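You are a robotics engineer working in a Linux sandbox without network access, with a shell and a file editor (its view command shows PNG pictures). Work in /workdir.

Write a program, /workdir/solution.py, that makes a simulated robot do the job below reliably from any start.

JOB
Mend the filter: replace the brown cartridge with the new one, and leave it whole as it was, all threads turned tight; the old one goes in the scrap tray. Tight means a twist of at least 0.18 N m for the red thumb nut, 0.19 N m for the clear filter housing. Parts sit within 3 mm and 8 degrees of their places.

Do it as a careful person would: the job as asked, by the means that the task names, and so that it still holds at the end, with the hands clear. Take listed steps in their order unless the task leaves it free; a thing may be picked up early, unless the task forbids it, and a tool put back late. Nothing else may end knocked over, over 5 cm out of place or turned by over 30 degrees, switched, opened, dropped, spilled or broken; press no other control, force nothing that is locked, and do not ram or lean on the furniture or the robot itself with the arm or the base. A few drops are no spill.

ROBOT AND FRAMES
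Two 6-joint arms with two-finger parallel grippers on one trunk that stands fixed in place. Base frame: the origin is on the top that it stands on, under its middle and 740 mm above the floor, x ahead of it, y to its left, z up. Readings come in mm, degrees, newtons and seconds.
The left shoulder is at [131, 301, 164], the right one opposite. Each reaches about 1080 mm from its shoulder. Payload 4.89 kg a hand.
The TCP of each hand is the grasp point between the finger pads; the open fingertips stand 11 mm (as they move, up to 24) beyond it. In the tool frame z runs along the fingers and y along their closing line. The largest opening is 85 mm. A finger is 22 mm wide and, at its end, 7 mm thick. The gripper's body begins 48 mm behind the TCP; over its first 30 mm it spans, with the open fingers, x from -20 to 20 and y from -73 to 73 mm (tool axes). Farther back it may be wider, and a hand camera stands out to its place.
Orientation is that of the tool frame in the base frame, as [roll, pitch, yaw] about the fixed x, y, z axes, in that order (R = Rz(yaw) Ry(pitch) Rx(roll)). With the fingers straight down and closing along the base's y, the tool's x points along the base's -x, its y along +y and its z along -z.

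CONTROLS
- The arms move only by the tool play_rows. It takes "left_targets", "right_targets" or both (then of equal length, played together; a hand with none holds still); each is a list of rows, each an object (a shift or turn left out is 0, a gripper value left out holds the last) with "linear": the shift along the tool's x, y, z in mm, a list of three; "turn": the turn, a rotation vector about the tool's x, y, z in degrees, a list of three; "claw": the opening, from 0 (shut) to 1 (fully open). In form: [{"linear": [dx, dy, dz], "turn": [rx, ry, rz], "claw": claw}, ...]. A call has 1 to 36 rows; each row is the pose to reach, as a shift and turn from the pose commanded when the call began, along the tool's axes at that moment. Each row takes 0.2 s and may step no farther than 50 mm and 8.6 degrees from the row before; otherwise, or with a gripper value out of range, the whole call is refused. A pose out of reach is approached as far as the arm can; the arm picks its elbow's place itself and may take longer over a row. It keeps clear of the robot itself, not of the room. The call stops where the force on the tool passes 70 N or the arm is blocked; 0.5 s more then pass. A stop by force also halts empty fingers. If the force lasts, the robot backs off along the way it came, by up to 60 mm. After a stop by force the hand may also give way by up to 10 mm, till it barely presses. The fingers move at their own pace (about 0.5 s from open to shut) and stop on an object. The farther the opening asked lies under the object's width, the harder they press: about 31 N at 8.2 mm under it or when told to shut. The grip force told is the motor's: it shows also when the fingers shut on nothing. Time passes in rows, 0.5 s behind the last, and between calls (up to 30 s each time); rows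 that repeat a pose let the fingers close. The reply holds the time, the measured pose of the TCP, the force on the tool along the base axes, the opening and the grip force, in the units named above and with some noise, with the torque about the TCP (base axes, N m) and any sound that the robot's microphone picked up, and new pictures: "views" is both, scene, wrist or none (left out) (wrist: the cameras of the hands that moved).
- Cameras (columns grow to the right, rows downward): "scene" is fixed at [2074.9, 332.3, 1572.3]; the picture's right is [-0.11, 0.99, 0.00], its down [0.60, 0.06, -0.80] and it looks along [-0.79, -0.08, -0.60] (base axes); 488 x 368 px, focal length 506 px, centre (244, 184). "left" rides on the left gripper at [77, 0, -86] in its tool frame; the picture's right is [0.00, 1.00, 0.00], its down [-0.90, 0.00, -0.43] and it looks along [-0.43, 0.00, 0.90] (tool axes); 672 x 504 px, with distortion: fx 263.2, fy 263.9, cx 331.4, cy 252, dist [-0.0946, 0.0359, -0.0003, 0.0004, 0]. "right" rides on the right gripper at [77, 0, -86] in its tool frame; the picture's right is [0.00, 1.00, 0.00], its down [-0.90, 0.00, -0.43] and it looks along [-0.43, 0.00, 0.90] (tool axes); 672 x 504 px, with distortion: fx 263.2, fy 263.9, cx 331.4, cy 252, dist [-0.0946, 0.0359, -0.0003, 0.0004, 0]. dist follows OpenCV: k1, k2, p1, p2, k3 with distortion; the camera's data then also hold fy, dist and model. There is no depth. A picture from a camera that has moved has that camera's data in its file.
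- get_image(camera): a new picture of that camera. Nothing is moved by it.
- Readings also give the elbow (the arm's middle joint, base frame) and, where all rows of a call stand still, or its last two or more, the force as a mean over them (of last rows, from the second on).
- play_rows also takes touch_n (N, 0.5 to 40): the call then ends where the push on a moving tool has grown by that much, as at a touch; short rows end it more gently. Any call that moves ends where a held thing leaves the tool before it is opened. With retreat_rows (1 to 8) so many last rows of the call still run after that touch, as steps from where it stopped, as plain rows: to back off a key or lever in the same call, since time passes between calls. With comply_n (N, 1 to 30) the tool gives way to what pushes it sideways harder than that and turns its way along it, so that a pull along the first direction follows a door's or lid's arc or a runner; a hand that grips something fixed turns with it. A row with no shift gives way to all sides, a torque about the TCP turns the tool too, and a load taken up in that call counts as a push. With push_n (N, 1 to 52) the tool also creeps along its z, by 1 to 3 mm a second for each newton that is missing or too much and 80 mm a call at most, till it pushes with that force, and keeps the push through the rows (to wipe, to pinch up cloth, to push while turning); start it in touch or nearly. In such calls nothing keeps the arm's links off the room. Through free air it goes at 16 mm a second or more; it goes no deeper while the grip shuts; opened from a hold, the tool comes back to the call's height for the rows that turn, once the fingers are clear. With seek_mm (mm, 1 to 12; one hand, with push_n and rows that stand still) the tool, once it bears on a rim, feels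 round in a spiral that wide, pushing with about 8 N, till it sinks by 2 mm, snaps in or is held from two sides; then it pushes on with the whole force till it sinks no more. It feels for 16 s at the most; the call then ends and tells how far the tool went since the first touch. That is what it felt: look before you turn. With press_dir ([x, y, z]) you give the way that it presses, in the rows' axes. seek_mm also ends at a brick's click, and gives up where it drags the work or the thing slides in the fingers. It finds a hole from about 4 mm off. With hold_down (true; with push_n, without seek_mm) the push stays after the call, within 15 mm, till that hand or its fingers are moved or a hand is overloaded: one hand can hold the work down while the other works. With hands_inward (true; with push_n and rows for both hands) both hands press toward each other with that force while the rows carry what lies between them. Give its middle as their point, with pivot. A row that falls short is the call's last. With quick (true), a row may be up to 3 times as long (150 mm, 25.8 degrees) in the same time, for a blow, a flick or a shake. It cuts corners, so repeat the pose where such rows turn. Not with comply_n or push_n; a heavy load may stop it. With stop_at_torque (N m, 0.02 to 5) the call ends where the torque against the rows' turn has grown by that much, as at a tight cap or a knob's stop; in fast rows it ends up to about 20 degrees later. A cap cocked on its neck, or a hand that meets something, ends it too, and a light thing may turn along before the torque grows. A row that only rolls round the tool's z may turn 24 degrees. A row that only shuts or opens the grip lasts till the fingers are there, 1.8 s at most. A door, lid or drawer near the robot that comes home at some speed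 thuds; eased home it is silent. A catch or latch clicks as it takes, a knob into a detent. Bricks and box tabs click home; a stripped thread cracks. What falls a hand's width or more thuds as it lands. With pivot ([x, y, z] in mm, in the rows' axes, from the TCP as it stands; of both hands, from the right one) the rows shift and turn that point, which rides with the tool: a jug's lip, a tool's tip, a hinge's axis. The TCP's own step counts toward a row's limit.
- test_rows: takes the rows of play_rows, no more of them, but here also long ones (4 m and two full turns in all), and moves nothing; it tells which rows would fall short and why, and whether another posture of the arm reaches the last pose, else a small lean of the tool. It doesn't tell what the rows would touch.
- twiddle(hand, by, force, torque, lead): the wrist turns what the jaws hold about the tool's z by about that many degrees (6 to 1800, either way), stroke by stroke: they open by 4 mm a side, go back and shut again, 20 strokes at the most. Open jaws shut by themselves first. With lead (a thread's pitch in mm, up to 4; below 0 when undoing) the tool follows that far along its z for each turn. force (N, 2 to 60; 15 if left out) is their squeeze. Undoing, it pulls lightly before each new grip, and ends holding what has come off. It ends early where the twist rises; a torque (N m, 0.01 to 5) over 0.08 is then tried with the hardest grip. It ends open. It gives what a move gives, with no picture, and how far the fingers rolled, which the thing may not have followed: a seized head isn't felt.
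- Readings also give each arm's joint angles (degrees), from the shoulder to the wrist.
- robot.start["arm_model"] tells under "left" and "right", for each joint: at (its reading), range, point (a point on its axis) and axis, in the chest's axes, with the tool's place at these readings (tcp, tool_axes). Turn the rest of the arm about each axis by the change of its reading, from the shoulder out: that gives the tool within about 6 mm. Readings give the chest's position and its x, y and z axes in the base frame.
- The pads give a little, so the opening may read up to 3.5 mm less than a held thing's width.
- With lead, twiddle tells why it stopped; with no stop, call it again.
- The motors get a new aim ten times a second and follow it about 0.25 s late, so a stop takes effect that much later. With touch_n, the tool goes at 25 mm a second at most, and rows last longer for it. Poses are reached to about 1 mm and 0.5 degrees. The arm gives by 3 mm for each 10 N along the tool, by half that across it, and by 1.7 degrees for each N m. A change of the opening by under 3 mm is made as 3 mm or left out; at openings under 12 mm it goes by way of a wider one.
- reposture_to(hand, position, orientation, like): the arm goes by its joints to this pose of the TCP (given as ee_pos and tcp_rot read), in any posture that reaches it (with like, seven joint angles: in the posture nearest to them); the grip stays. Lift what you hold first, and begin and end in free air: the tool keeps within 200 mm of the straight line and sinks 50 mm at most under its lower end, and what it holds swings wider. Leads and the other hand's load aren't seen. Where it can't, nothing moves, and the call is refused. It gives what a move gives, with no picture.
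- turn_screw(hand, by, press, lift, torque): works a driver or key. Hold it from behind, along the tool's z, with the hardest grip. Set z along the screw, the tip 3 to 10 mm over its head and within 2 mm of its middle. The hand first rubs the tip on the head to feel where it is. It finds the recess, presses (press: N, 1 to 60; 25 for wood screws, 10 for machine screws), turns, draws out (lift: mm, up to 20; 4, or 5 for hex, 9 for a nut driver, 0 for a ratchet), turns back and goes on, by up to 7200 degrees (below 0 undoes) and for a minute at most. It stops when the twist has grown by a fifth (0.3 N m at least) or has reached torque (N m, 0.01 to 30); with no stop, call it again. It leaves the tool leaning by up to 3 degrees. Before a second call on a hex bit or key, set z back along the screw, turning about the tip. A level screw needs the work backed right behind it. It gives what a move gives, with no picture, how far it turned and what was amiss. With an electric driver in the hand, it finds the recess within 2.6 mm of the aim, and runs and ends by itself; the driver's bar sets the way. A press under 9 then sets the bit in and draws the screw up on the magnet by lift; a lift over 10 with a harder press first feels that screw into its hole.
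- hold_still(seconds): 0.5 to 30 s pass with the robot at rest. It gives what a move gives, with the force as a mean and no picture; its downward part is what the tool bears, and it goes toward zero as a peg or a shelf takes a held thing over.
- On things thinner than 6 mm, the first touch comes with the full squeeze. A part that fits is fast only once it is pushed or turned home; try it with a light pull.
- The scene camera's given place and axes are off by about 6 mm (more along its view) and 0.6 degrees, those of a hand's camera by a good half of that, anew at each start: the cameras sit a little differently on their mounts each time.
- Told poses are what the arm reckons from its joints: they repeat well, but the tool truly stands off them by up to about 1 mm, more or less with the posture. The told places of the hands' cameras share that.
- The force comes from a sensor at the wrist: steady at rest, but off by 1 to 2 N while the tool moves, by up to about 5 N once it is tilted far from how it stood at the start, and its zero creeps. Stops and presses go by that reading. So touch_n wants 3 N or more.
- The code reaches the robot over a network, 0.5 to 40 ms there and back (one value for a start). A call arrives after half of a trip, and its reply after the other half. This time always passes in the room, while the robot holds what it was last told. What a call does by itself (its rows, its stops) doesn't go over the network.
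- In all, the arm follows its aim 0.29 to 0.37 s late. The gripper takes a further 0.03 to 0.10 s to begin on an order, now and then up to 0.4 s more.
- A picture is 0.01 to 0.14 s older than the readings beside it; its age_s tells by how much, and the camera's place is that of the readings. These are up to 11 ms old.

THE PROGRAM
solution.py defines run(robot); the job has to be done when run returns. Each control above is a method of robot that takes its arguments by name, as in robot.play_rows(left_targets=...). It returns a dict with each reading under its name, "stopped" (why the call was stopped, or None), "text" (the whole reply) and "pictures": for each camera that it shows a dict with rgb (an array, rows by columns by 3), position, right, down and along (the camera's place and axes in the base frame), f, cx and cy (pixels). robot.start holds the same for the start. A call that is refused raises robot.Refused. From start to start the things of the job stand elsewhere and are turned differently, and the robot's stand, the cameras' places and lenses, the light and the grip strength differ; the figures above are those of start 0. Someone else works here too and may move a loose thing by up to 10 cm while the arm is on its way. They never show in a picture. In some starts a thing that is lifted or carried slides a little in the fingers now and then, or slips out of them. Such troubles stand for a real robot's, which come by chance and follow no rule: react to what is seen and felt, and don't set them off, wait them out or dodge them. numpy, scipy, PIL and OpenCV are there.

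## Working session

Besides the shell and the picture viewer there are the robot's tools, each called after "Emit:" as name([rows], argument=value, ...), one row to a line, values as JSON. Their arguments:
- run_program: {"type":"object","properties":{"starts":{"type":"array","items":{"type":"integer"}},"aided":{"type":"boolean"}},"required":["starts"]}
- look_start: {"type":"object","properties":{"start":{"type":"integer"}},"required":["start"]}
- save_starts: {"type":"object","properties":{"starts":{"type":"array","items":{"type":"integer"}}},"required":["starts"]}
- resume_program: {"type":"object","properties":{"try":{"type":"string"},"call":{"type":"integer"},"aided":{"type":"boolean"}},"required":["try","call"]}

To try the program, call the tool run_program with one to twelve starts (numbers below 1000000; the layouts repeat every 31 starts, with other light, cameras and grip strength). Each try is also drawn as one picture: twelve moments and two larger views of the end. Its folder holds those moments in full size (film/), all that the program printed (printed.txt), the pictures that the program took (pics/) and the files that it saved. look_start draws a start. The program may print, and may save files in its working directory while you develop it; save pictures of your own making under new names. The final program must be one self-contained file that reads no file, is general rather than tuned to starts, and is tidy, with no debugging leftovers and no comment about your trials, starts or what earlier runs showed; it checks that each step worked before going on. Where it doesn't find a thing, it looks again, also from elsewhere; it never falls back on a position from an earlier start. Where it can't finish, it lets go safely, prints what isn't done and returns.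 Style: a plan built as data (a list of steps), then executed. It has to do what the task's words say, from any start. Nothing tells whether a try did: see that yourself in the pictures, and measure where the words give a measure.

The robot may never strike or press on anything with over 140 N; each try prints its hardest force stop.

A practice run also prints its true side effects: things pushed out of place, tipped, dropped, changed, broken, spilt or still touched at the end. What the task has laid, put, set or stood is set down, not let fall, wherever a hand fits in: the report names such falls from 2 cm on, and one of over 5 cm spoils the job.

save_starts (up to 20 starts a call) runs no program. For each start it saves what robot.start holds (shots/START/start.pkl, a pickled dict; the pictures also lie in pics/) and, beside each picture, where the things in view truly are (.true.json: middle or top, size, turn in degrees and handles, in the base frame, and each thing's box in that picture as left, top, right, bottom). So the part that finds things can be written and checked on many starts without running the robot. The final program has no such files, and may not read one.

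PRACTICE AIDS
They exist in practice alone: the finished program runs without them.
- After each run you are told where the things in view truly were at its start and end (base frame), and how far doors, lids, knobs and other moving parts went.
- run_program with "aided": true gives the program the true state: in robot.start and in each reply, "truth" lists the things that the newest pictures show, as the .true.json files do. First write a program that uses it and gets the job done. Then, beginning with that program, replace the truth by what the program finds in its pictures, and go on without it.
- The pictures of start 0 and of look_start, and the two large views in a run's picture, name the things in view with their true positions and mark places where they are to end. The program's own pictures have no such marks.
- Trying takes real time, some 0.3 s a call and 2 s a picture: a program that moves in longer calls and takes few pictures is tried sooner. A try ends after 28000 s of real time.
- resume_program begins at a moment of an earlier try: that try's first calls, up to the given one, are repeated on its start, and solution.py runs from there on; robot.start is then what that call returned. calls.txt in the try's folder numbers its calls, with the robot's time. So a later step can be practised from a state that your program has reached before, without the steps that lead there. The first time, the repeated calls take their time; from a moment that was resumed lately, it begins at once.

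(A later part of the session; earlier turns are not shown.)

```bash
cd /workdir; cat src/c_room.py src/d_arm.py
```

```text
# --------------------------------------------------------------------------- room to move

def post(xy, radius, z0, z1):
    """Solids are functions that give the distance from points to their surface."""
    def distance(p):
        a = np.hypot(p[..., 0] - xy[0], p[..., 1] - xy[1]) - radius
        b = np.abs(p[..., 2] - (z0 + z1) / 2) - (z1 - z0) / 2
        return np.hypot(np.maximum(a, 0), np.maximum(b, 0)) + np.minimum(np.maximum(a, b), 0)
    return distance


def block(middle, axes, half):
    def distance(p):
        q = np.abs((p - middle) @ axes) - half
        return np.linalg.norm(np.maximum(q, 0), axis=-1) + np.minimum(q.max(-1), 0)
    return distance


def bar(a, b, radius):
    a, d = np.asarray(a, float), np.asarray(b, float) - a

    def distance(p):
        t = np.clip(((p - a) * d).sum(-1) / (d * d).sum(-1), 0, 1)
        return np.linalg.norm(p - a - t[..., None] * d, axis=-1) - radius
    return distance


def flat_axes(yaw):
    return np.stack([heading(yaw), heading(yaw + 90), UP], 1)


SHY, SELF_SHY = 45.0, 20.0           # how far the robot keeps its arms apart, and a hand from its own arm
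TRUNK = [post((0, 0), 50, 0, 100), block(np.array([-10.0, 0, 98]), np.eye(3), np.array([93, 30, 15])),
         bar((0, 0, 112), (-170, 0, 900), 22)]


def hand_balls(gap):
    """The hand as balls [x, y, z, radius] in the tool's frame."""
    tip, y = fingertip(gap), gap / 2
    balls = [(0, 0, -110, 40), (0, 0, -150, 40), (0, 0, -195, 42), (80, 0, -93, 22), (55, 0, -108, 14),
             (-42, 0, -90, 22), (-42, 0, -108, 20), (0, 0, -68, 22)]
    for s in (-1, 1):
        balls += [(x, s * (y + 6), tip - z, 7) for x in (-5, 5) for z in (7, 19, 31)]
        balls += [(0, s * (y + 15), tip - 49, 18), (0, s * (y / 2 + 35), (tip - 49 - 72) / 2, 19),
                  (0, s * 55, -72, 19), (0, s * 24, -68, 22)]
    return np.array(balls, float)


def load_balls(part, held):
    """A held part as balls in the tool's frame."""
    balls = [((part.radius - 5) * heading(a) + 6 * UP, 7) for a in range(0, 360, 30)] + [(7 * UP, 8)]
    balls += [(h * UP, part.radius + 2) for h in np.arange(part.radius, part.face, 22)]
    return np.array([np.r_[held + point @ tool_axes(0, part.tilt), radius] for point, radius in balls])


class Linkage:
    """One arm's joints, worked out for many poses at once."""

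    def __init__(self, start, side):
        model = start["arm_model"][side]
        point = np.array(model["point"]) + start["chest position"]
        self.base, self.sense = point[0], 1.0 if side == "right" else -1.0
        self.range = np.array(model["range"])
        across, radial = unit(point[1] - point[0]), np.array(model["axis"][5])
        tcp, finger = np.array(model["tcp"]) + start["chest position"], np.array(model["tool_axes"])[:, 2]
        in_plane = lambda v: np.linalg.norm(v - across * (v @ across))
        self.shoulder, self.offset = (point[1] - point[0]) @ across, (point[5] - point[0]) @ across
        self.wrist_width = (point[5] - point[4]) @ across
        self.upper, self.fore = in_plane(point[3] - point[1]), in_plane(point[4] - point[3])
        self.wrist, self.tool = abs((tcp - point[5]) @ radial), (tcp - point[5]) @ finger

    def solve(self, poses):
        """For each pose: whether it is in reach, the last joint's angle, and the links as (from, to, radius)."""
        axes = tool_axes(poses[:, 3], poses[:, 4])
        x, z = axes[:, :, 0], axes[:, :, 2]
        wrist = poses[:, :3] - self.tool * z
        d = wrist - self.base
        out = np.sqrt(np.maximum(d[:, 0] ** 2 + d[:, 1] ** 2 - self.offset ** 2, 1.0))
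        swing = np.arctan2(d[:, 1], d[:, 0]) - self.sense * np.arctan2(self.offset, out)
        u = np.stack([np.cos(swing), np.sin(swing), 0 * swing], 1)
        n = self.sense * np.cross(UP, u)
        link = -self.sense * unit(np.cross(n, z))
        knee = wrist - self.wrist * link
        r, h = ((knee - self.base) * u).sum(1), knee[:, 2] - self.base[2]
        span = np.hypot(r, h)
        cosine = lambda a, b, c: np.arccos(np.clip((a * a + b * b - c * c) / (2 * a * b), -1, 1))
        bend = 180 - np.degrees(cosine(self.upper, self.fore, span))
        rise = np.arctan2(h, r) + cosine(self.upper, span, self.fore)
        roll = self.sense * np.degrees(np.arctan2((np.cross(-link, x) * z).sum(1), -(link * x).sum(1)))
        ok = ((bend > 25) & (bend < self.range[3, 1] - 8) & (out > 150) & (np.abs((n * z).sum(1)) < 0.85)
              & (np.abs(roll) < self.range[6, 1] - 8) & (np.abs(wrap(np.degrees(swing))) < self.range[0, 1] - 10))
        base = np.broadcast_to(self.base, u.shape)
        elbow = base + self.upper * (np.cos(rise)[:, None] * u + np.sin(rise)[:, None] * UP)
        fore = self.offset - self.wrist_width
        links = [(base * [1, 1, 0], base, 68), (base, base + (self.shoulder + 16) * n, 64),
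                 (base + self.shoulder * n, elbow + self.shoulder * n, 48),
                 (elbow + (self.shoulder + 8) * n, elbow + fore * n, 64),
                 (elbow + fore * n, knee - self.wrist_width * n, 42),
                 (knee - (self.wrist_width + 12) * n, knee, 42), (knee - 12 * link, wrist, 42),
                 (wrist - 12 * z, wrist + 45 * z, 42)]
        return ok, roll, links

    def swing(self, p):
        """The direction that the arm points in at this pose."""
        d = p[:3] - self.tool * tool_axes(p[3], p[4])[:, 2] - self.base
        return math.degrees(math.atan2(d[1], d[0]) - self.sense * math.asin(self.offset / math.hypot(d[0], d[1])))

    def wrist_at(self, swing, out, z):
        return at(self.base + out * heading(swing) + self.offset * heading(swing + 90 * self.sense), z)

    def aloft(self, swing, out):
        """The pose with the hand hanging high over the table, `out` from the shoulder toward `swing`."""
        return pose(self.wrist_at(swing, out, 1030 - 0.6 * out), swing + 180, 0, (0, 0, -self.tool))

    def solids(self, p):
        """The arm and its hand at one pose."""
        links = self.solve(p[None])[2]
        axes = tool_axes(p[3], p[4])
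        hand = [(p[:3] + axes @ a, p[:3] + axes @ b, radius) for a, b, radius in
                (([0, 0, 0], [0, 0, -200], 45), ([0, -35, -40], [0, 35, -40], 48), ([-40, 0, -95], [80, 0, -95], 28))]
        return [bar(a, b, radius + SHY) for a, b, radius in [(a[0], b[0], r) for a, b, r in links] + hand]

    def room(self, poses, solids, balls):
        """The least distance, for each pose, from the arm and the given balls to the solids and the arm itself."""
        ok, _, links = self.solve(poses)
        hand = poses[:, None, :3] + balls[:, :3] @ tool_axes(poses[:, 3], poses[:, 4]).transpose(0, 2, 1)
        points, radii = [hand], [balls[:, 3]]
        for (a, b, radius), count in zip(links[1:], (3, 12, 3, 12, 4, 3, 2)):
            points.append(a[:, None] + np.linspace(0, 1, count)[:, None] * (b - a)[:, None])
            radii.append(np.full(count, radius))
        points, radii = np.concatenate(points, 1), np.concatenate(radii)
        least = np.full(len(poses), 999.0)
        for solid in solids:
            least = np.minimum(least, (solid(points) - radii).min(1))
        for a, b, radius in links[:5]:
            least = np.minimum(least, (bar(a[:, None], b[:, None], radius + SELF_SHY)(hand) - balls[:, 3]).min(1))
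        return np.where(ok, least, -999.0)
# --------------------------------------------------------------------------- one arm

class Arm:
    """Moves one hand and keeps its readings, and the pose that it was last told."""

    def __init__(self, robot, side):
        self.robot, self.side = robot, side
        self.linkage = Linkage(robot.start, side)
        self.mount = np.zeros(6)
        self.read(robot.start)
        self.eye = (robot.start["pictures"][side]["position"] - self.tcp) @ self.axes
        self.told = np.r_[self.tcp, 180.0, 0.0]
        self.resync()

    def read(self, reply):
        get = lambda name: reply[f"{self.side}_{name}"]
        self.tcp = np.array(get("ee_pos"), float)
        self.axes = Rotation.from_euler("xyz", get("tcp_rot"), degrees=True).as_matrix()
        self.force = np.array(reply.get(f"{self.side}_mean force", get("wrist_force")), float)
        self.twist = get("ft_torque")[2]
        self.gap = get("finger_gap")
        self.stopped = reply["stopped"]

    def resync(self, share=1.0):
        """Bring the pose that counts as last told to the measured one, or a share of the way."""
        yaw = math.degrees(math.atan2(self.axes[0, 1], -self.axes[1, 1]))
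        tilt = math.degrees(math.atan2(self.axes[2, 0], -self.axes[2, 2]))
        self.told = self.told + share * np.r_[self.tcp - self.told[:3], wrap(yaw - self.told[3]), tilt - self.told[4]]
        old = self.axes if share == 1 else self.told_axes
        turn = Rotation.from_matrix(old.T @ self.axes).as_rotvec()
        self.told_axes = old @ Rotation.from_rotvec(share * turn).as_matrix()

    def off(self, p):
        """How far the hand is from a pose, in mm and in degrees."""
        turn = Rotation.from_matrix(self.axes.T @ tool_axes(p[3], p[4])).magnitude()
        return np.linalg.norm(self.tcp - p[:3]), math.degrees(turn)

    def play(self, poses, gap=None, **options):
        """Go through the poses, one a row; tell whether the last one was reached."""
        while len(poses):
            count = max(1, int(np.cumprod(np.abs(poses[:36, 3] - self.told[3]) < 179).sum()))
            part, poses = poses[:count], poses[count:]
            turns = Rotation.from_matrix(self.told_axes.T @ tool_axes(part[:, 3], part[:, 4])).as_rotvec(degrees=True)
            rows = [{"linear": ((p[:3] - self.told[:3]) @ self.told_axes).tolist(), "turn": turn.tolist()}
                    for p, turn in zip(part, turns)]
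            if gap is not None:
                rows[0]["claw"] = min(1.0, gap / OPEN)
            try:
                self.read(self.robot.play_rows(**{f"{self.side}_targets": rows}, **options))
            except self.robot.Refused as refusal:
                raise Trouble(f"a move was refused ({refusal})") from refusal
            mm, deg = self.off(part[-1])
            if self.stopped or mm > 6 or deg > 4:
                self.told = min([self.told, *part], key=lambda p: sum(self.off(p)))
                self.resync()
                if "left the tool" in (self.stopped or ""):
                    raise Trouble("what the hand held slipped out of it")
                return False
            self.told, self.told_axes = part[-1].copy(), tool_axes(part[-1, 3], part[-1, 4])
            if "push_n" in options:
                self.resync()
        return True

    def line(self, goal, mm=35.0, deg=7.5, gap=None, **options):
        """A straight move that starts and ends gently."""
        shares = np.linspace(0, 1, len(between(self.told, goal, mm, deg)))
        if len(shares) > 2:
            shares = np.r_[0, shares[1] / 3, shares[1:-1], 1 - shares[1] / 3, 1]
        return self.play(self.told + shares[1:, None] * (goal - self.told), gap, **options)

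    def follow(self, corners, gap=None):
        """Go through free air from corner to corner."""
        for corner in corners:
            if not self.line(corner, gap=gap):
                raise Trouble(f"the {self.side} arm was held up on its way")
            self.resync(0.4)

    def descend(self, goal, careful, force):
        """Go straight down to a pose, feeling the way for the last `careful` mm; tell whether nothing was met."""
        height = min(self.told[2] - goal[2], careful)
        self.follow([raised(goal, height)])
        heights = np.r_[np.arange(height - 5, 16, -5), np.linspace(min(height, 14), 0, 7)]
        return self.play(np.array([raised(goal, h) for h in heights]), touch_n=force)

    def fingers(self, gap):
        self.play(np.array([self.told]), gap)

    def rest(self):
        self.read(self.robot.hold_still(seconds=0.5))

    def look(self):
        picture = self.robot.get_image(camera=self.side)["pictures"][self.side]
        return View(picture, self.tcp, self.axes, self.gap, self.eye, self.mount)
```

```bash
cd /workdir; cat src/e_scene.py; cat dev/leafs.json | head -c 1500; echo; cat dev/leafs.py; cat /tmp/t1.py
```

```text
# --------------------------------------------------------------------------- the table, and where there is room

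YAWS = np.arange(0.0, 360.0, 10.0)
AMPLE, SCANT = 30.0, 6.0             # room that is enough, and the least that a move through free air may have


class Scene:
    """What is known of the things on the table."""

    def __init__(self):
        self.leaflet = self.axis = self.turn = self.tray = None
        self.place = {}              # of each part that is not in the hand: the middle of its underside
        self.lying = {}              # of each part that has toppled: the way that its top points

    def on_rod(self, foot):
        return apart(foot, self.axis) < 12

    def in_tray(self, feet):
        return bool(self.tray) and block(self.tray[0], flat_axes(self.tray[1]), TRAY)(feet * [1, 1, 0]) < 0

    def level(self, feet):
        """The height of what a part would stand on there."""
        on_plate = block(self.axis, flat_axes(self.turn), PLATE)(feet * [1, 1, 0]) < 0
        return np.maximum(PLATE[2] * on_plate, TRAY_FLOOR * self.in_tray(feet))

    # ----- keeping track

    def vacant(self, foot, part):
        """Tell whether the part could stand or lie at `foot`."""
        taken = [self.axis] + [place for other, place in self.place.items() if other is not part]
        return abs(self.level(foot) - foot[2]) < 10 and all(apart(foot, place) > 30 for place in taken)

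    def spy(self, view, part, middle, span):
        """Look for a loose part that stands round `middle` and note its place; tell whether it was seen."""
        for level in (0, PLATE[2]):
            for foot, score in candidates([view], part, middle, span, level, self.leaflet, 1.0 if span < 150 else 1.4):
                if score > 0.3 and self.vacant(foot, part):
                    foot, agree = measure(view, part, at(foot, self.level(foot)), (6, 6, 0))
                    if agree > 0.35:
                        self.place[part] = foot
                        self.lying.pop(part, None)
                        return True
        return False

    def spy_lying(self, view, part, middle, span):
        """As spy, for a part that lies on its side."""
        if part.height < part.radius:
            return False
        feet = level_grid(middle, span, 3, 0).reshape(-1, 3)
        feet[:, 2] = self.level(feet)
        feet = feet[view.shows(feet) & ~(self.leaflet.hides(view.eye, feet) if self.leaflet else np.False_)]
        for score, centre, yaw in fallen(view, part, feet + part.radius * UP):
            if score > 0.6 and self.vacant(centre - part.radius * UP, part):
                self.place[part], self.lying[part] = centre - part.radius * UP, yaw
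                return True
        return False

    def rise_on_rod(self, view, part):
        """How far over its seat the part is seen on the rod, or None."""
        foot, agree = measure_roughly(view, part, at(self.axis, part.seat + part.thread / 2))
        if agree < 0.3 or apart(foot, self.axis) > 5 or colour_fit(view, part, foot) < 0.3:
            return None
        if part.thread:
            foot, _ = measure(view, part, at(self.axis, foot[2]), (0, 0, 5))
        return foot[2] - part.seat

    def spy_tray(self, view, middle, span):
        tray = find_tray([view], middle, span, self.leaflet)
        self.tray = tray or self.tray
        return bool(tray)

    # ----- room

    def solids(self, but=None, stack=True):
        """All that is in the way, but for what stands right at the place `but`, with or without the filter's parts."""
        solids = TRUNK + (self.leaflet.solids() if self.leaflet else [])
        other = lambda foot: but is None or apart(foot, but) > 12
        if self.turn is not None:
            axes = flat_axes(self.turn)
            foot, mouth = (self.axis + axes @ at(p, TAP[2] / 2) for p in TAP[:2])
            lean = math.degrees(math.atan2(mouth[1] - foot[1], mouth[0] - foot[0]))
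            solids += [block((foot + mouth) / 2, flat_axes(lean), [apart(foot, mouth) / 2 + 7, 7, TAP[2] / 2])]
            if other(self.axis):
                solids += [block(self.axis, axes, PLATE), block(self.axis, axes, [PLATE[0] + 18, 12, 6]),
                           post(self.axis + axes @ INLET, 22, 0, 22), post(self.axis, 7, 0, ROD_TOP)]
        if self.tray:
            middle, axes = self.tray[0], flat_axes(self.tray[1])
            for s in (-1, 1):
                solids += [block(middle + s * (TRAY[0] - 2) * axes[:, 0], axes, [2, TRAY[1], TRAY[2]]),
                           block(middle + s * (TRAY[1] - 2) * axes[:, 1], axes, [TRAY[0], 2, TRAY[2]])]
        return solids + [body(part, foot, self.lying.get(part)) for part, foot in self.place.items()
                         if other(foot) and (stack or not self.on_rod(foot))]

    def hover(self, part, foot):
        """The place over `foot` to which the part is lifted before it is carried off."""
        return at(foot, ROD_TOP + 20 if self.on_rod(foot) else self.level(foot) + part.lift)

    def rooms(self, linkage, solids, part, foot):
        """For each of YAWS, the room that the hand has on its way down to a part at `foot`."""
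        feet = np.linspace(foot, self.hover(part, foot), 5)
        poses = np.array([pose(f, yaw, part.tilt, part.held) for yaw in YAWS for f in feet])
        return linkage.room(poses, solids, hand_balls(part.opening)).reshape(len(YAWS), -1).min(1)

    def grip_for(self, linkage, solids, part, foot):
        """The part with its usual grip or, if it is hemmed in, with the grip that has most room."""
        room = lambda grip: self.rooms(linkage, solids, grip, foot).max()
        return part if self.on_rod(foot) or room(part) > SCANT else max([part, *part.odd_grips()], key=room)

    def side_grips(self, linkage, solids, part):
        """Yield the merit, the grip and the hand's pose for each way to take a part that lies on its side."""
        middle, yaw = self.place[part] + part.radius * UP, self.lying[part]
        for grips, bonus in ((part.righting_grips(middle, yaw), AMPLE), (part.shifting_grips(middle, yaw), 0)):
            for rank, (grip, goal) in enumerate(grips):
                way = between(goal, raised(goal, grip.lift), 15, 8)
                room = linkage.room(way, solids, hand_balls(grip.opening)).min()
                if room > -3:
                    yield min(room, AMPLE) - rank / 2 + bonus * (room > 2), grip, goal

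    def stroke(self, linkage, others):
        """The yaws (low, high) between which the hand can roll over the filter, and its room there."""
        solids = self.solids(self.axis) + others
        rooms = np.minimum(*(self.rooms(linkage, solids, p, at(self.axis, p.seat)) for p in (HOUSING, NUT)))
        for count in (18, 15, 12, 9, 6):
            least = np.min([np.roll(rooms, -k) for k in range(count + 1)], 0)
            beside = np.minimum(np.roll(least, 2), np.roll(least, -2))
            first = np.argmax(np.minimum(least, 60) + 0.2 * beside.clip(0, 60))
            if least[first] > min(0.7 * AMPLE, rooms.max() - 3):
                break
        return YAWS[first], YAWS[first] + 10 * count, least[first]

    def duties(self, linkage, others):
        """Yield the grip, the place and the rooms for all that the hand may still have to reach."""
        places = [(part, at(self.axis, part.seat)) for part in (NEW, SPACER)]
        places += [(part, foot) for part, foot in self.place.items()
                   if not self.on_rod(foot) and part is not OLD and part not in self.lying]
        for part, foot in places + ([(OLD, at(self.tray[0], TRAY_FLOOR))] if self.tray else []):
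            solids = self.solids(foot, False) + others
            grip = self.grip_for(linkage, solids, part, foot)
            yield grip, foot, self.rooms(linkage, solids, grip, foot)

    def spot(self, linkage, others, part, grip_now, shunned):
        """A bare place near the filter for the part to wait, which leaves room for all the other work."""
        duties, solids = list(self.duties(linkage, others)), self.solids() + others
        grid = level_grid(self.axis, 280, 20, 0).reshape(-1, 3)
        far, free = np.hypot(*(grid - self.axis)[:, :2].T), bareness(solids, grid) - part.radius
        usable = (far < 270) & (far > (165 if part is HOUSING else 100)) & (free > 25)
        toward_edge = np.maximum((grid - self.axis) @ heading(self.turn - 90) - 130, 0)
        best = (-np.inf, None)
        for i in sorted(np.flatnonzero(usable), key=lambda i: far[i] - 2 * min(free[i], 60) + toward_edge[i]):
            if self.in_tray(grid[i]) or any(apart(grid[i], p) < 50 for p in shunned):
                continue
            score = min(AMPLE, *(roomiest(self.rooms(linkage, solids, g, grid[i])) for g in {part, grip_now}))
            for grip, foot, rooms in duties:
                if score > best[0] and apart(foot, grid[i]) < 300:
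                    after = roomiest(np.minimum(rooms, self.rooms(linkage, [body(part, grid[i])], grip, foot)))
                    score = min(score, after if after < roomiest(rooms) - 1 else AMPLE)
            best = max(best, (score, grid[i]), key=lambda b: b[0])
            if score >= AMPLE:
                break
        if best[0] < SCANT:
            raise Trouble(f"there is no room to set the {part.name} down")
        return best[1]


def body(part, foot, lying=None):
    if lying is None:
        return post(foot, part.radius + 1, foot[2], foot[2] + part.height)
    return block(foot + part.radius * UP, flat_axes(lying), [part.height / 2, part.radius, part.radius])


def bareness(solids, feet):
    """How far the nearest solid is from places on the table."""
    return np.min([solid(feet + z * UP) for solid in solids for z in (4, 30, 100)], 0)


def roomiest(rooms):
    """The best room that holds for three neighbouring yaws."""
    return np.min([np.roll(rooms, k) for k in (-1, 0, 1)], 0).max()


def way_out(linkage, start, solids, balls):
    """Poses, the given one first, that lead step by step up out of a tight place."""
    steps = np.array(list(itertools.product((0, -3, 3), (0, -3, 3), (0, 4), (0, -3, 3), (0, -2, 2))), float)
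    way = [start]
    for _ in range(40):
        rooms = linkage.room(way[-1] + steps, solids, balls)
        best = np.argmax(rooms + 2 * steps[:, 2] * (rooms > SCANT - 2) - 0.01 * np.abs(steps).sum(1))
        if rooms[0] > 2 * SCANT or best == 0:
            break
        way.append(way[-1] + steps[best])
    return way


def route(linkage, start, goal, solids, balls):
    """The corners of a short way with room, or None. The goal's yaw may be changed by a full turn."""
    leave, arrive = (way_out(linkage, p, solids, balls) for p in (start, goal))
    start, goal = leave[-1], arrive[-1]
    turn, dice = wrap(goal[3] - start[3]), np.random.default_rng(0)
    plain, detours = [], []
    for end in (np.r_[goal[:3], start[3] + t, goal[4]] for t in (turn, turn - math.copysign(360, turn))):
        plain.append([end])
        for lift in (0, 50, 100, 170, 250):
            a, b = (raised(p, max(start[2], end[2]) + lift - p[2]) for p in (start, end))
            plain.append([a, b, end])
            for spread in (40, 110, 110) * 9:
                corner = a + dice.uniform(0, 1, 2)[[0, 0, 0, 1, 1]] * (b - a)
                corner[:2] += dice.normal(0, spread, 2)
                detours += [[a, corner, b, end], [a, corner, end], [corner, b, end]]
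    ends = linkage.room(np.array([start, goal]), solids, balls)
    length = lambda way: np.linalg.norm(np.diff([start, *way], axis=0) * [1, 1, 1, 3, 3], axis=1).sum()
    most, best = SCANT, None
    for way in sorted(plain + detours, key=lambda way: length(way) + 150 * (not any(way is w for w in plain))):
        way = [b for a, b in zip([start] + way, way) if np.abs(b - a).max() > 1 or b is way[-1]]
        poses = np.concatenate([between(a, b, 12, 8) for a, b in zip([start] + way, way)])
        if linkage.solve(poses)[0].all():
            rooms = linkage.room(poses, solids, balls)
            at_ends = np.minimum(*(room - 2 + np.linalg.norm(poses[:, :3] - p[:3], axis=1) / 25
                                   for p, room in zip((start, goal), ends)))
            least = rooms[rooms < at_ends].min(initial=AMPLE)
            if least > most:
                most, best = least, way
            if most >= 0.8 * AMPLE:
                break
    return best and leave[1:] + best + [p + best[-1] - goal for p in arrive[-2::-1]]


def retreat(arm, swing, solids):
    """The corners of a way on which the arm folds up and points toward `swing`, or None if it has no room for that."""
    linkage, swings = arm.linkage, np.linspace(arm.linkage.swing(arm.told), swing, 6)
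    for reaches in ([300] * 6, [480] * 4 + [400, 300]):
        way = np.array([linkage.aloft(aim, out) for aim, out in zip(swings, reaches)])
        way[:, 3] += 360 * round((arm.told[3] - way[0, 3]) / 360)
        poses = np.concatenate([between(a, b, 20, 8) for a, b in zip([arm.told, *way], way)])
        rooms = linkage.room(poses, solids, hand_balls(OPEN))
        if rooms.min() > min(AMPLE / 2, rooms[0] - 4):
            return way
    return None


def arrange(scene, worker, idle):
    """How well the worker can do the job, and the way on which the idle arm then gets out of its road."""
    linkage, solids = worker.linkage, scene.solids()
    duties = list(scene.duties(linkage, []))
    swings = [linkage.swing(worker.told)] + [linkage.swing(pose(foot, 0)) for _, foot, _ in duties]
    sweep = np.array([linkage.aloft(swing, 480) for swing in np.linspace(min(swings), max(swings), 20)])
    passages = linkage.room(sweep, scene.leaflet.solids() if scene.leaflet else [], hand_balls(OPEN))
    pinch = max(min(AMPLE / 2, passages[0], passages[-1]) - passages.min(), 0)
    best = (-np.inf, None)
    for outward in range(-30, 151, 30) if scene.leaflet else (-idle.linkage.sense * idle.linkage.swing(idle.told),):
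        way = retreat(idle, -idle.linkage.sense * outward, solids + linkage.solids(worker.told))
        if way is not None:
            others = idle.linkage.solids(way[-1])
            low, high, room = scene.stroke(linkage, others)
            rooms = [room] + [np.minimum(r, scene.rooms(linkage, others, p, foot)).max() for p, foot, r in duties]
            cramp = 40 * np.exp(-np.maximum(rooms, -60) / 15).sum() + 10 * pinch
            best = max(best, ((high - low) / 30 - abs(outward - 70) / 50 - cramp, way), key=lambda b: b[0])
    return best
{"9": [-125.0, 7.0, 44, 234], "8": [441.0, 206.0, 249, 222], "7": [-259.0, -243.0, 29, 234], "6": [403.0, 332.0, 283, 221], "4": [398.0, 232.0, 274, 224], "3": [-135.0, 20.0, 41, 222], "2": [-202.0, 35.0, 44, 223], "29": [375.0, 313.0, 278, 223], "24": [238.0, -191.0, 133, 221], "22": [426.0, 412.0, 285, 224], "0": [-148.0, -7.0, 39, 226], "30": [420.0, 286.0, 257, 224], "28": [343.0, -320.0, 126, 224], "27": [389.0, 348.0, 258, 229], "26": [-147.0, 39.0, 39, 229], "25": [296.0, 348.0, 273, 228], "21": [-190.0, -26.0, 35, 219], "16": [-286.0, -94.0, 34, 218], "11": [375.0, 243.0, 262, 224], "5": [-204.0, -190.0, 63, 227], "1": [-231.0, -122.0, 45, 224], "23": [-276.0, -223.0, 25, 222], "17": [361.0, 399.0, 263, 229], "18": [-95.0, -178.0, 95, 213], "15": [272.0, 285.0, 291, 223], "14": [-84.0, 80.0, 53, 224], "12": [-317.0, -280.0, 35, 219], "10": [-200.0, -234.0, 50, 237]}
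"""measured leaflet of each layout, from the survey pictures of earlier runs -> dev/leafs.json"""
import sys,glob,json,re; sys.path[:0]=['/workdir','/workdir/dev']
import rec
from sol import *
out={}
for d in sorted(glob.glob('runs/0*_start*'))[::-1]:
    s=int(d.split('start')[1])%31
    if s in out or int(d[5:8])<19 or int(d[5:8]) in (23,26,27): continue
    fs=sorted(glob.glob(d+'/pics/*.png'))[3:33]
    V=[rec.load_png(f) for f in fs if 'scene' not in f]; P=[]
    for i in range(0,len(V)-2,3):
        if min(v.tcp[2] for v in V[i:i+3])<440: break
        p=textured_points(V[i:i+3]); P+=list(p[np.min([t(p) for t in TRUNK],0)>10])
    L=find_leaflet(P)
    if L and L.sure: out[s]=[*L.front[:2].round(),round(L.yaw),round(L.half)]
json.dump(out,open('dev/leafs.json','w')); print(sorted(set(range(31))-set(out))); print({k:[int(x) for x in out[k]] for k in sorted(out)})
import sys,glob,pickle; sys.path[:0]=['/workdir','/workdir/dev']
import rec
from sol import *
np.set_printoptions(precision=0,suppress=True,linewidth=200)
V=[rec.load_png(f) for f in sorted(glob.glob('runs/029_start313/pics/*.png'))[3:]]
P=[]
for i in range(0,len(V),3):
    p=textured_points(V[i:i+3]); P+=list(p[np.min([s(p) for s in TRUNK],0)>10]); L=find_leaflet(P)
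    print(i,len(p),L and (L.front+96.5*L.axes[:,1],round(L.yaw),round(L.half),L.sure))
W=[v for i,v in enumerate(V) if i%3!=1]
print(candidates(W,HOUSING,(250,0),600,HOUSING.seat,L,2.5)); print(find_turn(W,np.array([226,-14,0.])),find_tray(W,np.array([226,-14,0.]),500,L),candidates(W,NEW,(226,-14),400,0,L,1.6))
import types
st=pickle.load(open('shots/3/start.pkl','rb')); J=Job(types.SimpleNamespace(start=dict(st,stopped=None)))
S=J.scene; S.leaflet=L; J.views=W; J.set_axis(np.array([222,-10,0.])); J.take_stock()
l,r=J.arms; l.told=np.array([252,183,590,193,50.]); r.told=np.array([281,-228,590,163,50.])
o=[arrange(S,w,i) for w,i in (J.arms,J.arms[::-1])]; print([x[0] for x in o])
r.told=o[0][1][-1]; J.arm,J.idle=l,r; print(r.told)
low,high,room=S.stroke(l.linkage,J.others()); print(low,high,room)
solids=S.solids()+J.others(); balls=hand_balls(70); mid=(low+high)/2
for yaw,tilt,z in ((high, 0, 330), (mid, 20, 370), (low, 0, 330), (low, 0, 235), (mid, 25, 250),(mid, 0, 235), (high, 0, 235)):
    g=pose(at(S.axis,z),yaw,tilt); rs=[l.linkage.room(g[None],[s],balls)[0] for s in solids]
    print(g,round(min(rs)),np.argmin(rs),route(l.linkage,l.told,g,solids,balls) is not None)
rs=[l.linkage.room(l.told[None],[s],balls)[0] for s in solids]; print('start',np.array(rs))
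pickle.dump((L.front,L.yaw,L.half),open('/tmp/L313.pkl','wb'))
```

```bash
cd /workdir; cat src/f_job.py
```

```text
# --------------------------------------------------------------------------- the work

class Job:
    def __init__(self, robot):
        self.arms = [Arm(robot, side) for side in ("left", "right")]
        self.arm = self.idle = None
        self.scene = Scene()
        self.views = []              # overviews of the table
        self.points = []             # points in space that they show
        self.sightings = []          # close pictures of the screwed-on parts, for the camera's calibration
        self.part = None             # the part that is being dealt with
        self.grip = self.held = None     # how it is taken, and the middle of its underside in the tool's frame
        self.loaded = False
        self.mishaps = []            # the hand's poses at which something went wrong in this step
        self.spots = []              # the places on the table that were tried in this step

    # ----- getting about

    def others(self):
        return self.idle.linkage.solids(self.idle.told)

    def foot(self):
        """Where the underside of the part in the fingers is, or would be."""
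        return self.arm.tcp + self.arm.axes @ self.held

    def aim(self, foot):
        """The pose, turned as the hand is, that has the part in the fingers at `foot`."""
        return pose(foot, self.arm.told[3], self.grip.tilt, self.held)

    def go(self, goals, gap=None, least=SCANT):
        """Take the hand to the first of these poses that has room and can be reached; tell whether there was one."""
        arm, solids = self.arm, self.scene.solids() + self.others()
        balls = hand_balls(gap or arm.gap)
        if self.loaded:
            balls = np.r_[balls, load_balls(self.grip, self.held)]
        for goal in goals:
            if arm.linkage.room(goal[None], solids, balls)[0] > least:
                way = route(arm.linkage, arm.told, goal, solids, balls)
                if way:
                    arm.follow(way, gap)
                    return True
        return False

    def working_grip(self):
        """The grip as it counts for the way down to a place: a load comes from no lower than usual."""
        return replace(self.grip, lift=max(self.grip.lift, self.part.lift)) if self.loaded else self.grip

    def rooms(self, foot):
        """For each of YAWS, the room that the hand has on its way down to `foot`."""
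        return self.scene.rooms(self.arm.linkage, self.scene.solids(foot) + self.others(), self.working_grip(), foot)

    def distrust(self, point, yaws):
        """What counts against turning the hand so at a place where that has gone wrong before."""
        return sum(15 * (apart(p, point) < 40) * (np.abs(wrap(yaws - p[3])) < 35) for p in self.mishaps)

    def go_over(self, foot):
        """Bring the hand over `foot`, turned so that it has room to go down."""
        linkage, rooms = self.arm.linkage, self.rooms(foot)
        hover = self.scene.hover(self.working_grip(), foot)
        poses = np.array([pose(hover, yaw, self.grip.tilt, self.held) for yaw in YAWS])
        merit = np.min([rooms, np.roll(rooms, 1) + 8, np.roll(rooms, -1) + 8, np.full(len(YAWS), 1.3 * AMPLE)], 0)
        merit -= np.abs(linkage.solve(poses)[1] - linkage.solve(self.arm.told[None])[1]) / 40
        merit -= self.distrust(foot, YAWS)
        goals = [poses[i] for i in np.argsort(-merit) if rooms[i] > min(SCANT, max(rooms.max() - 2, -3))]
        if not self.go(goals[:5], None if self.loaded else self.grip.opening, -3):
            raise Trouble(f"the hand has no free way with the {self.part.name}")

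    def free_below(self, foot):
        """Tell whether the hand, turned as it is, still has about as much room to go down as it could have."""
        rooms = self.rooms(foot)
        return rooms[round(self.arm.told[3] / 10) % len(YAWS)] > min(SCANT, rooms.max()) - 4

    def rise(self):
        """Take the hand straight up till what is in the fingers is clear; tell whether nothing held it back."""
        top = self.scene.hover(self.grip, self.foot())[2]
        return any(self.arm.line(raised(self.arm.told, max(top - self.foot()[2], 0)), mm=12, touch_n=15)
                   for _ in range(2))

    # ----- getting to know the table

    def scan(self, arm, poses):
        """Take pictures from poses close together, and fit the leaflet anew to all that is not the robot itself."""
        views = []
        for p in poses:
            arm.follow([p])
            views.append(arm.look())
        points, robot = textured_points(views), TRUNK + [s for a in self.arms for s in a.linkage.solids(a.told)]
        self.points += list(points[np.min([solid(points) for solid in robot], 0) > 10])
        self.views += views[::2]
        self.scene.leaflet = find_leaflet(self.points)

    def survey(self):
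        """Look round from high up, the arms pointing as they do, till the things on the table are found."""
        scene = self.scene
        swings = [arm.linkage.swing(arm.told) for arm in self.arms]
        for turn, tilts in ((0, (5, 50)), (45, (25, 55)), (-45, (25, 55))):
            for (arm, other), swing in zip((self.arms, self.arms[::-1]), swings):
                for tilt in tilts:
                    wrists = [arm.linkage.wrist_at(swing, out, z) for out, z in ((480, 700), (430, 700), (400, 745))]
                    yaw = 180 + turn + math.degrees(math.atan2(wrists[0][1], wrists[0][0] + 400))
                    poses = np.array([pose(w, yaw, tilt, (0, 0, -arm.linkage.tool)) for w in wrists])
                    way, solids = np.r_[between(arm.told, poses[0], 20, 8), poses], other.linkage.solids(other.told)
                    if arm.linkage.room(way, TRUNK + solids, hand_balls(OPEN)).min() > SCANT:
                        self.scan(arm, poses)
            filters = self.views and candidates(self.views, HOUSING, (250, 0), 600, HOUSING.seat, scene.leaflet, 2.5)
            if filters and filters[0][1] > 0.6:
                self.set_axis(filters[0][0])
                if self.take_stock() and scene.leaflet:
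                    return
        if scene.axis is None:
            raise Trouble("the filter is not to be seen")

    def measure_leaflet(self):
        """A leaflet that was seen only in part is looked at again, from in front of it."""
        scene = self.scene
        for arm, other in (self.arms, self.arms[::-1]):
            if scene.leaflet and not scene.leaflet.sure:
                self.arm, self.idle, home = arm, other, arm.told
                for poses in scene.leaflet.outlooks():
                    room = arm.linkage.room(poses, scene.solids() + self.others(), hand_balls(OPEN))
                    if room.min() > AMPLE and self.go(poses[:1]):
                        self.scan(arm, arm.told + poses - poses[0])
                        self.go([home])
                        break

    def set_axis(self, axis):
        scene = self.scene
        mounted = [part for part, foot in scene.place.items() if scene.on_rod(foot)]
        scene.axis = at(axis, 0)
        for part in mounted or (HOUSING, NUT, DISC, CARBON, SPACER, OLD):
            scene.place[part] = at(axis, part.seat)

    def take_stock(self):
        """Find the base's turn, the tray and the new cartridge in the overviews; tell whether all are there."""
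        scene = self.scene
        scene.turn = find_turn(self.views, scene.axis)
        scene.tray = find_tray(self.views, scene.axis, 500, scene.leaflet) or scene.tray
        found = [foot for foot, score in candidates(self.views, NEW, scene.axis, 400, 0, scene.leaflet, 1.6)
                 if score > 0.55 and apart(foot, scene.axis) > PLATE[1] + 15]
        if found:
            scene.place[NEW] = found[0]
        return bool(scene.tray and found)

    def choose_arm(self):
        """One arm does the work; the other one is put out of its way."""
        options = [(*arrange(self.scene, worker, idle), worker, idle) for worker, idle in (self.arms, self.arms[::-1])]
        _, way, self.arm, self.idle = max(options, key=lambda option: option[0])
        if way is None:
            raise Trouble("neither arm has room to work")
        self.idle.follow(way)

    def measure_filter(self):
        """Look at the housing's cap from several sides: that gives both its axis and the camera's true place."""
        scene = self.scene
        low, high, _ = scene.stroke(self.arm.linkage, self.others())
        middle = (low + high) / 2
        self.sightings = []
        self.calibrate(HOUSING, ((high, 0, 330), (middle, 20, 370), (low, 0, 330), (low, 0, 235), (middle, 25, 250),
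                                 (middle, 0, 235), (high, 0, 235)))
        self.views += [view for view, _ in self.sightings]
        self.take_stock()
        if NEW not in scene.place:
            self.search(NEW, scene.axis)
        if not scene.tray:
            self.search_tray(scene.axis)

    def measure_nut(self):
        """The nut on its rod, seen from close by, refines the calibration for things between the fingers."""
        low, high, _ = self.scene.stroke(self.arm.linkage, self.others())
        self.calibrate(NUT, ((high, 0, 200), (high, 0, 180), (low, 0, 180), (low, 0, 200)))

    def calibrate(self, part, outlooks):
        """Picture the part from poses (yaw, tilt, height) over the filter, and fit axis and camera to all sightings."""
        sightings, again = list(self.sightings), len(self.mishaps)
        for yaw, tilt, z in outlooks:
            if self.go([pose(at(self.scene.axis, z + 8 * again), yaw, tilt / (1 + again))], 70):
                sightings.append((self.arm.look(), part))
        if len(sightings) < 4:
            raise Trouble("the hand has no room to look at the filter")
        axis, mount, miss = calibrate(sightings, self.scene.axis)
        if miss > 0.7:
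            raise Trouble("the pictures of the filter don't agree")
        self.arm.mount, self.sightings = mount, sightings
        self.set_axis(axis)

    # ----- keeping track

    def look(self):
        """Take a picture, and note from it how the load sits in the fingers and where the loose things near by are."""
        scene, view = self.scene, self.arm.look()
        if self.loaded:
            self.check_hold()
            if self.grip is self.part:
                self.held = (measure_roughly(view, self.part, self.foot())[0] - view.tcp) @ view.tool
            view.hide_part(self.grip, self.foot())
        if scene.tray and apart(scene.tray[0], view.tcp) < 220 and view.shows(scene.tray[0][None])[0]:
            scene.spy_tray(view, scene.tray[0], 120)
        for part, foot in list(scene.place.items()):
            if part not in (self.part, *scene.lying) and not scene.on_rod(foot) and apart(foot, view.tcp) < 200:
                scene.spy(view, part, foot, 115)
        return view

    def spy(self, view, part, middle, span):
        """Look for a loose part, standing or toppled, and note its place; tell whether it was seen."""
        ways = (self.scene.spy, self.scene.spy_lying)
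        return any(way(view, part, middle, span) for way in ways[::-1 if part in self.scene.lying else 1])

    def look_about(self, middle):
        """Yield pictures of the table round a place: first from right over it, then from farther out."""
        tilt, gap = (self.grip.tilt, None) if self.loaded else (15, OPEN)
        for out, z in ((0, 260), (160, 320), (320, 380)):
            for bearing in self.arm.told[3] + np.arange(0, 360, 72):
                point = at(middle + out * heading(bearing), z)
                if self.go([pose(point, bearing + turn, tilt) for turn in ((180, 90, -90, 0) if out else (0,))], gap):
                    yield self.look()

    def search(self, part, middle):
        scene = self.scene
        for view in self.look_about(middle):
            rise = scene.rise_on_rod(view, part) if part is self.part and apart(middle, scene.axis) < 50 else None
            if rise is not None:
                scene.place[part] = at(scene.axis, part.seat + np.clip(rise, 0, part.thread))
                scene.lying.pop(part, None)
            if rise is not None or self.spy(view, part, view.tcp, 260):
                return
        raise Trouble(f"the {part.name} is not to be seen")

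    def search_tray(self, middle):
        if not any(self.scene.spy_tray(view, view.tcp, 300) for view in self.look_about(middle)):
            raise Trouble("the scrap tray is not to be seen")

    # ----- taking

    def move(self, part, put):
        """Take a part with its usual grip and put it somewhere. One that is held otherwise is first set aside."""
        self.part = part
        for _ in range(5):
            if self.loaded:
                self.aside()
            if put is Job.into_tray and self.scene.in_tray(self.scene.place[part]):
                return None
            self.take()
            if self.grip is part:
                return put(self)
        raise Trouble(f"the {part.name} can't be taken the right way")

    def take(self):
        part, scene = self.part, self.scene
        if part.thread and scene.on_rod(scene.place[part]):
            self.unscrew()
        else:
            self.reach_down(self.approach())
            self.close()
        foot, start, self.loaded = scene.place.pop(part), self.arm.told, True
        scene.lying.pop(part, None)
        if not self.rise():
            self.arm.descend(start, ROD_TOP, 6)
            self.let_go(foot)
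            raise Trouble(f"the {part.name} is stuck")
        self.check_hold()

    def approach(self):
        """Go over the part, see where exactly it is, and give the pose that grips it."""
        part, scene = self.part, self.scene
        for _ in range(5):
            foot = scene.place[part]
            goal = self.over_lying(foot) if part in scene.lying else self.over_standing(foot)
            if goal is not None:
                return goal
        raise Trouble(f"the {part.name} doesn't stay in its place")

    def still_at(self, foot):
        """Look at the part again. After a mishap it may be hidden from here, having just been seen from elsewhere."""
        if not self.spy(self.look(), self.part, foot, 115) and not self.mishaps:
            raise Trouble(f"the {self.part.name} is not where it was")
        return apart(self.scene.place[self.part], foot) < 10

    def over_standing(self, foot):
        part, scene = self.part, self.scene
        self.grip = scene.grip_for(self.arm.linkage, scene.solids(foot) + self.others(), part, foot)
        self.held = self.grip.held
        self.go_over(foot)
        if scene.on_rod(foot) or self.still_at(foot) and part not in scene.lying and self.free_below(scene.place[part]):
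            return self.aim(scene.place[part])
        return None

    def over_lying(self, foot):
        part, scene, arm = self.part, self.scene, self.arm
        ways = lambda: scene.side_grips(arm.linkage, scene.solids(foot) + self.others(), part)
        for _, grip, goal in sorted(ways(), key=lambda way: self.distrust(foot, way[2][3]) - way[0])[:8]:
            if self.go([raised(goal, grip.lift)], grip.opening, -3):
                break
        else:
            raise Trouble(f"the hand has no room to pick up the toppled {part.name}")
        self.grip, self.held = grip, grip.held
        if self.still_at(foot) and part in scene.lying:
            for _, other, goal in ways():
                turn = wrap(goal[3] - arm.told[3])
                if other == grip and abs(turn) < 15:
                    return np.r_[goal[:3], arm.told[3] + turn, goal[4]]
        return None

    def reach_down(self, goal):
        if not self.arm.descend(goal, min(self.part.height, 45) + 12, 6):
            raise Trouble(f"the fingers met something on their way to the {self.part.name}")

    def close(self):
        self.arm.fingers(0)
        if not self.holds():
            raise Trouble(f"the fingers did not close on the {self.part.name}")

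    def holds(self):
        return abs(self.arm.gap - self.grip.width) < 3.5

    def check_hold(self):
        if not self.holds():
            raise Trouble(f"the {self.part.name} slipped out of the fingers")

    # ----- putting

    def let_go(self, foot):
        self.arm.fingers(self.grip.opening)
        self.scene.place[self.part], self.loaded = foot, False

    def lower(self, foot, careful, force, leeway):
        """Lower the load toward `foot` till it bears on something; tell whether that is at `foot`'s height."""
        free = self.arm.descend(self.aim(foot - 9 * UP), careful + 9, force)
        self.check_hold()
        if abs(self.foot()[2] - foot[2]) > leeway:
            self.look()
        return not free and abs(self.foot()[2] - foot[2]) <= leeway

    def set_down(self, foot):
        if not self.lower(foot, 45, 4, 8):
            raise Trouble(f"the {self.part.name} did not come to stand")
        self.let_go(at(self.foot(), foot[2]))
        self.rise()
        if not self.spy(self.look(), self.part, foot, 115):
            self.search(self.part, foot)

    def aside(self):
        scene, part = self.scene, self.part
        foot = scene.spot(self.arm.linkage, self.others(), part, self.working_grip(), self.spots)
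        self.spots.append(foot)
        self.go_over(foot)
        self.look()
        if bareness(scene.solids(), foot) < part.radius + 8 or not self.free_below(foot):
            raise Trouble(f"the place for the {part.name} is no longer free")
        self.set_down(foot)

    def into_tray(self):
        scene = self.scene
        for attempt in range(4):
            foot = at(scene.tray[0], TRAY_FLOOR)
            self.go_over(foot)
            if not scene.spy_tray(self.look(), foot, 130) and not attempt:
                self.search_tray(foot)
            elif apart(scene.tray[0], foot) < 12 and self.free_below(foot):
                self.set_down(foot)
                if scene.in_tray(scene.place[self.part]):
                    return
                break
        raise Trouble(f"the {self.part.name} did not get into the tray")

    def onto_rod(self):
        part, scene = self.part, self.scene
        rest = at(scene.axis, part.seat + part.thread)
        self.go_over(rest)
        self.look()
        seated = self.lower(rest, ROD_TOP + 8 - rest[2], 6, part.leeway)
        for _ in range(3):
            if not seated and self.foot()[2] > rest[2]:
                self.arm.play(np.array([self.arm.told] * 3), push_n=8, seek_mm=3,
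                              press_dir=(-UP @ self.arm.axes).tolist())
                seated = self.lower(at(self.foot(), rest[2]), ROD_TOP, 6, part.leeway)
        if not seated:
            raise Trouble(f"the {part.name} does not go onto the rod")
        self.let_go(at(rest, part.seat))
        if part.thread:
            self.screw_on()
        rise = scene.rise_on_rod(self.arm.look(), part)
        if rise is None or rise > part.leeway:
            raise Trouble(f"the {part.name} does not sit in its place")
        self.rise()

    # ----- threads

    def on_thread(self, rise, yaw):
        """The pose that grips the part when it is `rise` over its seat."""
        return pose(at(self.scene.axis, self.part.seat + rise), yaw, 0, self.part.held)

    def rolling(self):
        """The yaws (low, high) for strokes over the filter, as the hand is turned now."""
        linkage = self.arm.linkage
        low, high, _ = self.scene.stroke(linkage, self.others())
        for turn in 360 * (round((self.arm.told[3] - (low + high) / 2) / 360) + np.array([0, -1, 1])):
            goal = np.r_[self.arm.told[:3], (low + high) / 2 + turn, 0]
            if linkage.solve(between(self.arm.told, goal, 20, 8))[0].all():
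                return low + turn, high + turn
        raise Trouble("the wrist can't turn over the filter")

    def unscrew(self):
        """Turn the part off its thread stroke by stroke, and end holding it."""
        arm, part, foot = self.arm, self.part, self.scene.place[self.part]
        self.grip, self.held = part, part.held
        first = foot[2] - part.seat
        low, _, _ = self.scene.stroke(arm.linkage, self.others())
        if not self.go([self.on_thread(first + 35, low)], part.opening, 0):
            raise Trouble(f"the hand has no free way to the {part.name}")
        low, high = self.rolling()
        lead = part.pitch * (high - low) / 360
        self.reach_down(self.aim(foot))
        for turned in np.arange(first, 2.5 * part.thread, lead):
            rise = min(turned, part.thread)
            arm.line(self.on_thread(rise, low), deg=20)
            self.close()
            if turned == first > part.thread - 1 and self.comes_free():
                return
            arm.line(self.on_thread(rise + lead + 0.5, high), deg=12)
            if turned + lead > part.thread - 1 and self.comes_free():
                return
            arm.fingers(part.width + 14)
        raise Trouble(f"the {part.name} does not come off its thread")

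    def comes_free(self):
        """Pull lightly: a part that is still on its thread holds the hand down."""
        arm, before = self.arm, self.arm.tcp[2]
        arm.play(np.array([raised(arm.told, 3)] * 3))
        return arm.tcp[2] - before > 1.5 and arm.line(raised(arm.told, 8), mm=2, touch_n=6)

    def screw_on(self):
        """Turn the part, which rests on its thread between the open fingers, till it is tight."""
        arm, part = self.arm, self.part
        low, high = self.rolling()
        lead, rise = part.pitch * (high - low) / 360, part.thread
        for _ in range(math.ceil(1.5 * part.thread / lead) + 2):
            arm.line(self.on_thread(max(rise, 0), high), deg=20)
            self.close()
            before = arm.tcp[2]
            arm.line(self.on_thread(max(rise, 0) - lead - 0.7, low), deg=12 if rise > lead + 1 or part is NUT else 6,
                     stop_at_torque=0.1)
            rise, stiff = rise - before + arm.tcp[2], arm.stopped
            arm.fingers(part.width + 14)
            if stiff and rise < part.thread / 2:
                return self.tighten(low, high)
        raise Trouble(f"the {part.name} does not take its thread")

    def tighten(self, low, high):
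        """Turn on in small steps till the wrist feels well over the twist that is asked for."""
        arm, part, most = self.arm, self.part, 0.0
        for _ in range(4):
            arm.line(self.on_thread(0, high), deg=20)
            arm.rest()
            zero = arm.twist
            self.close()
            while arm.told[3] > low and most < part.tight + 0.11:
                arm.play(np.array([arm.told - [0, 0, 0, 3 if part is HOUSING else 5, 0]] * 2))
                most = max(most, arm.twist - zero)
            arm.fingers(part.width + 14)
            if most > part.tight + 0.06:
                return
        raise Trouble(f"the {part.name} does not get tight")

    # ----- mishaps, and the end

    def get_clear(self):
        """Note a part that is gone from the fingers, open them unless they carry one, and take the hand up."""
        if self.loaded and not self.holds():
            self.let_go(at(self.foot(), self.scene.level(self.foot())))
        elif not self.loaded:
            self.arm.fingers(max(self.grip.opening, self.arm.gap + 8))
        self.rise()

    def recover(self):
        """After a mishap, get clear and find out where the part is."""
        self.mishaps.append((self.arm or self.arms[0]).told.copy())
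        if self.part and self.grip:
            self.get_clear()
            if not self.loaded:
                self.search(self.part, self.scene.place[self.part])

    def perform(self, step, arguments):
        """Carry out one step of the plan; after a mishap, sort things out and try again."""
        self.part, self.grip, self.mishaps, self.spots = None, None, [], []
        for attempt in range(ATTEMPTS):
            try:
                if attempt:
                    self.recover()
                return step(self, *arguments)
            except Trouble as trouble:
                print(f"Trouble: {trouble}.")
        raise Trouble(f"it did not work in {ATTEMPTS} attempts")

    def withdraw(self):
        self.go([raised(self.arm.told, up) for up in (120, 80, 40)], OPEN)

    def lay_down(self):
        """Lower the load onto whatever is under it, and let go."""
        self.arm.descend(self.aim(at(self.foot(), -7)), 400, 4)
        self.let_go(self.foot())

    def give_up(self):
        """Set down what the hand carries, and take the hand away."""
        if self.grip:
            with suppress(Trouble):
                self.get_clear()
            for action in (self.aside, self.lay_down):
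                with suppress(Trouble):
                    if self.loaded:
                        action()
            with suppress(Trouble):
                self.withdraw()
```

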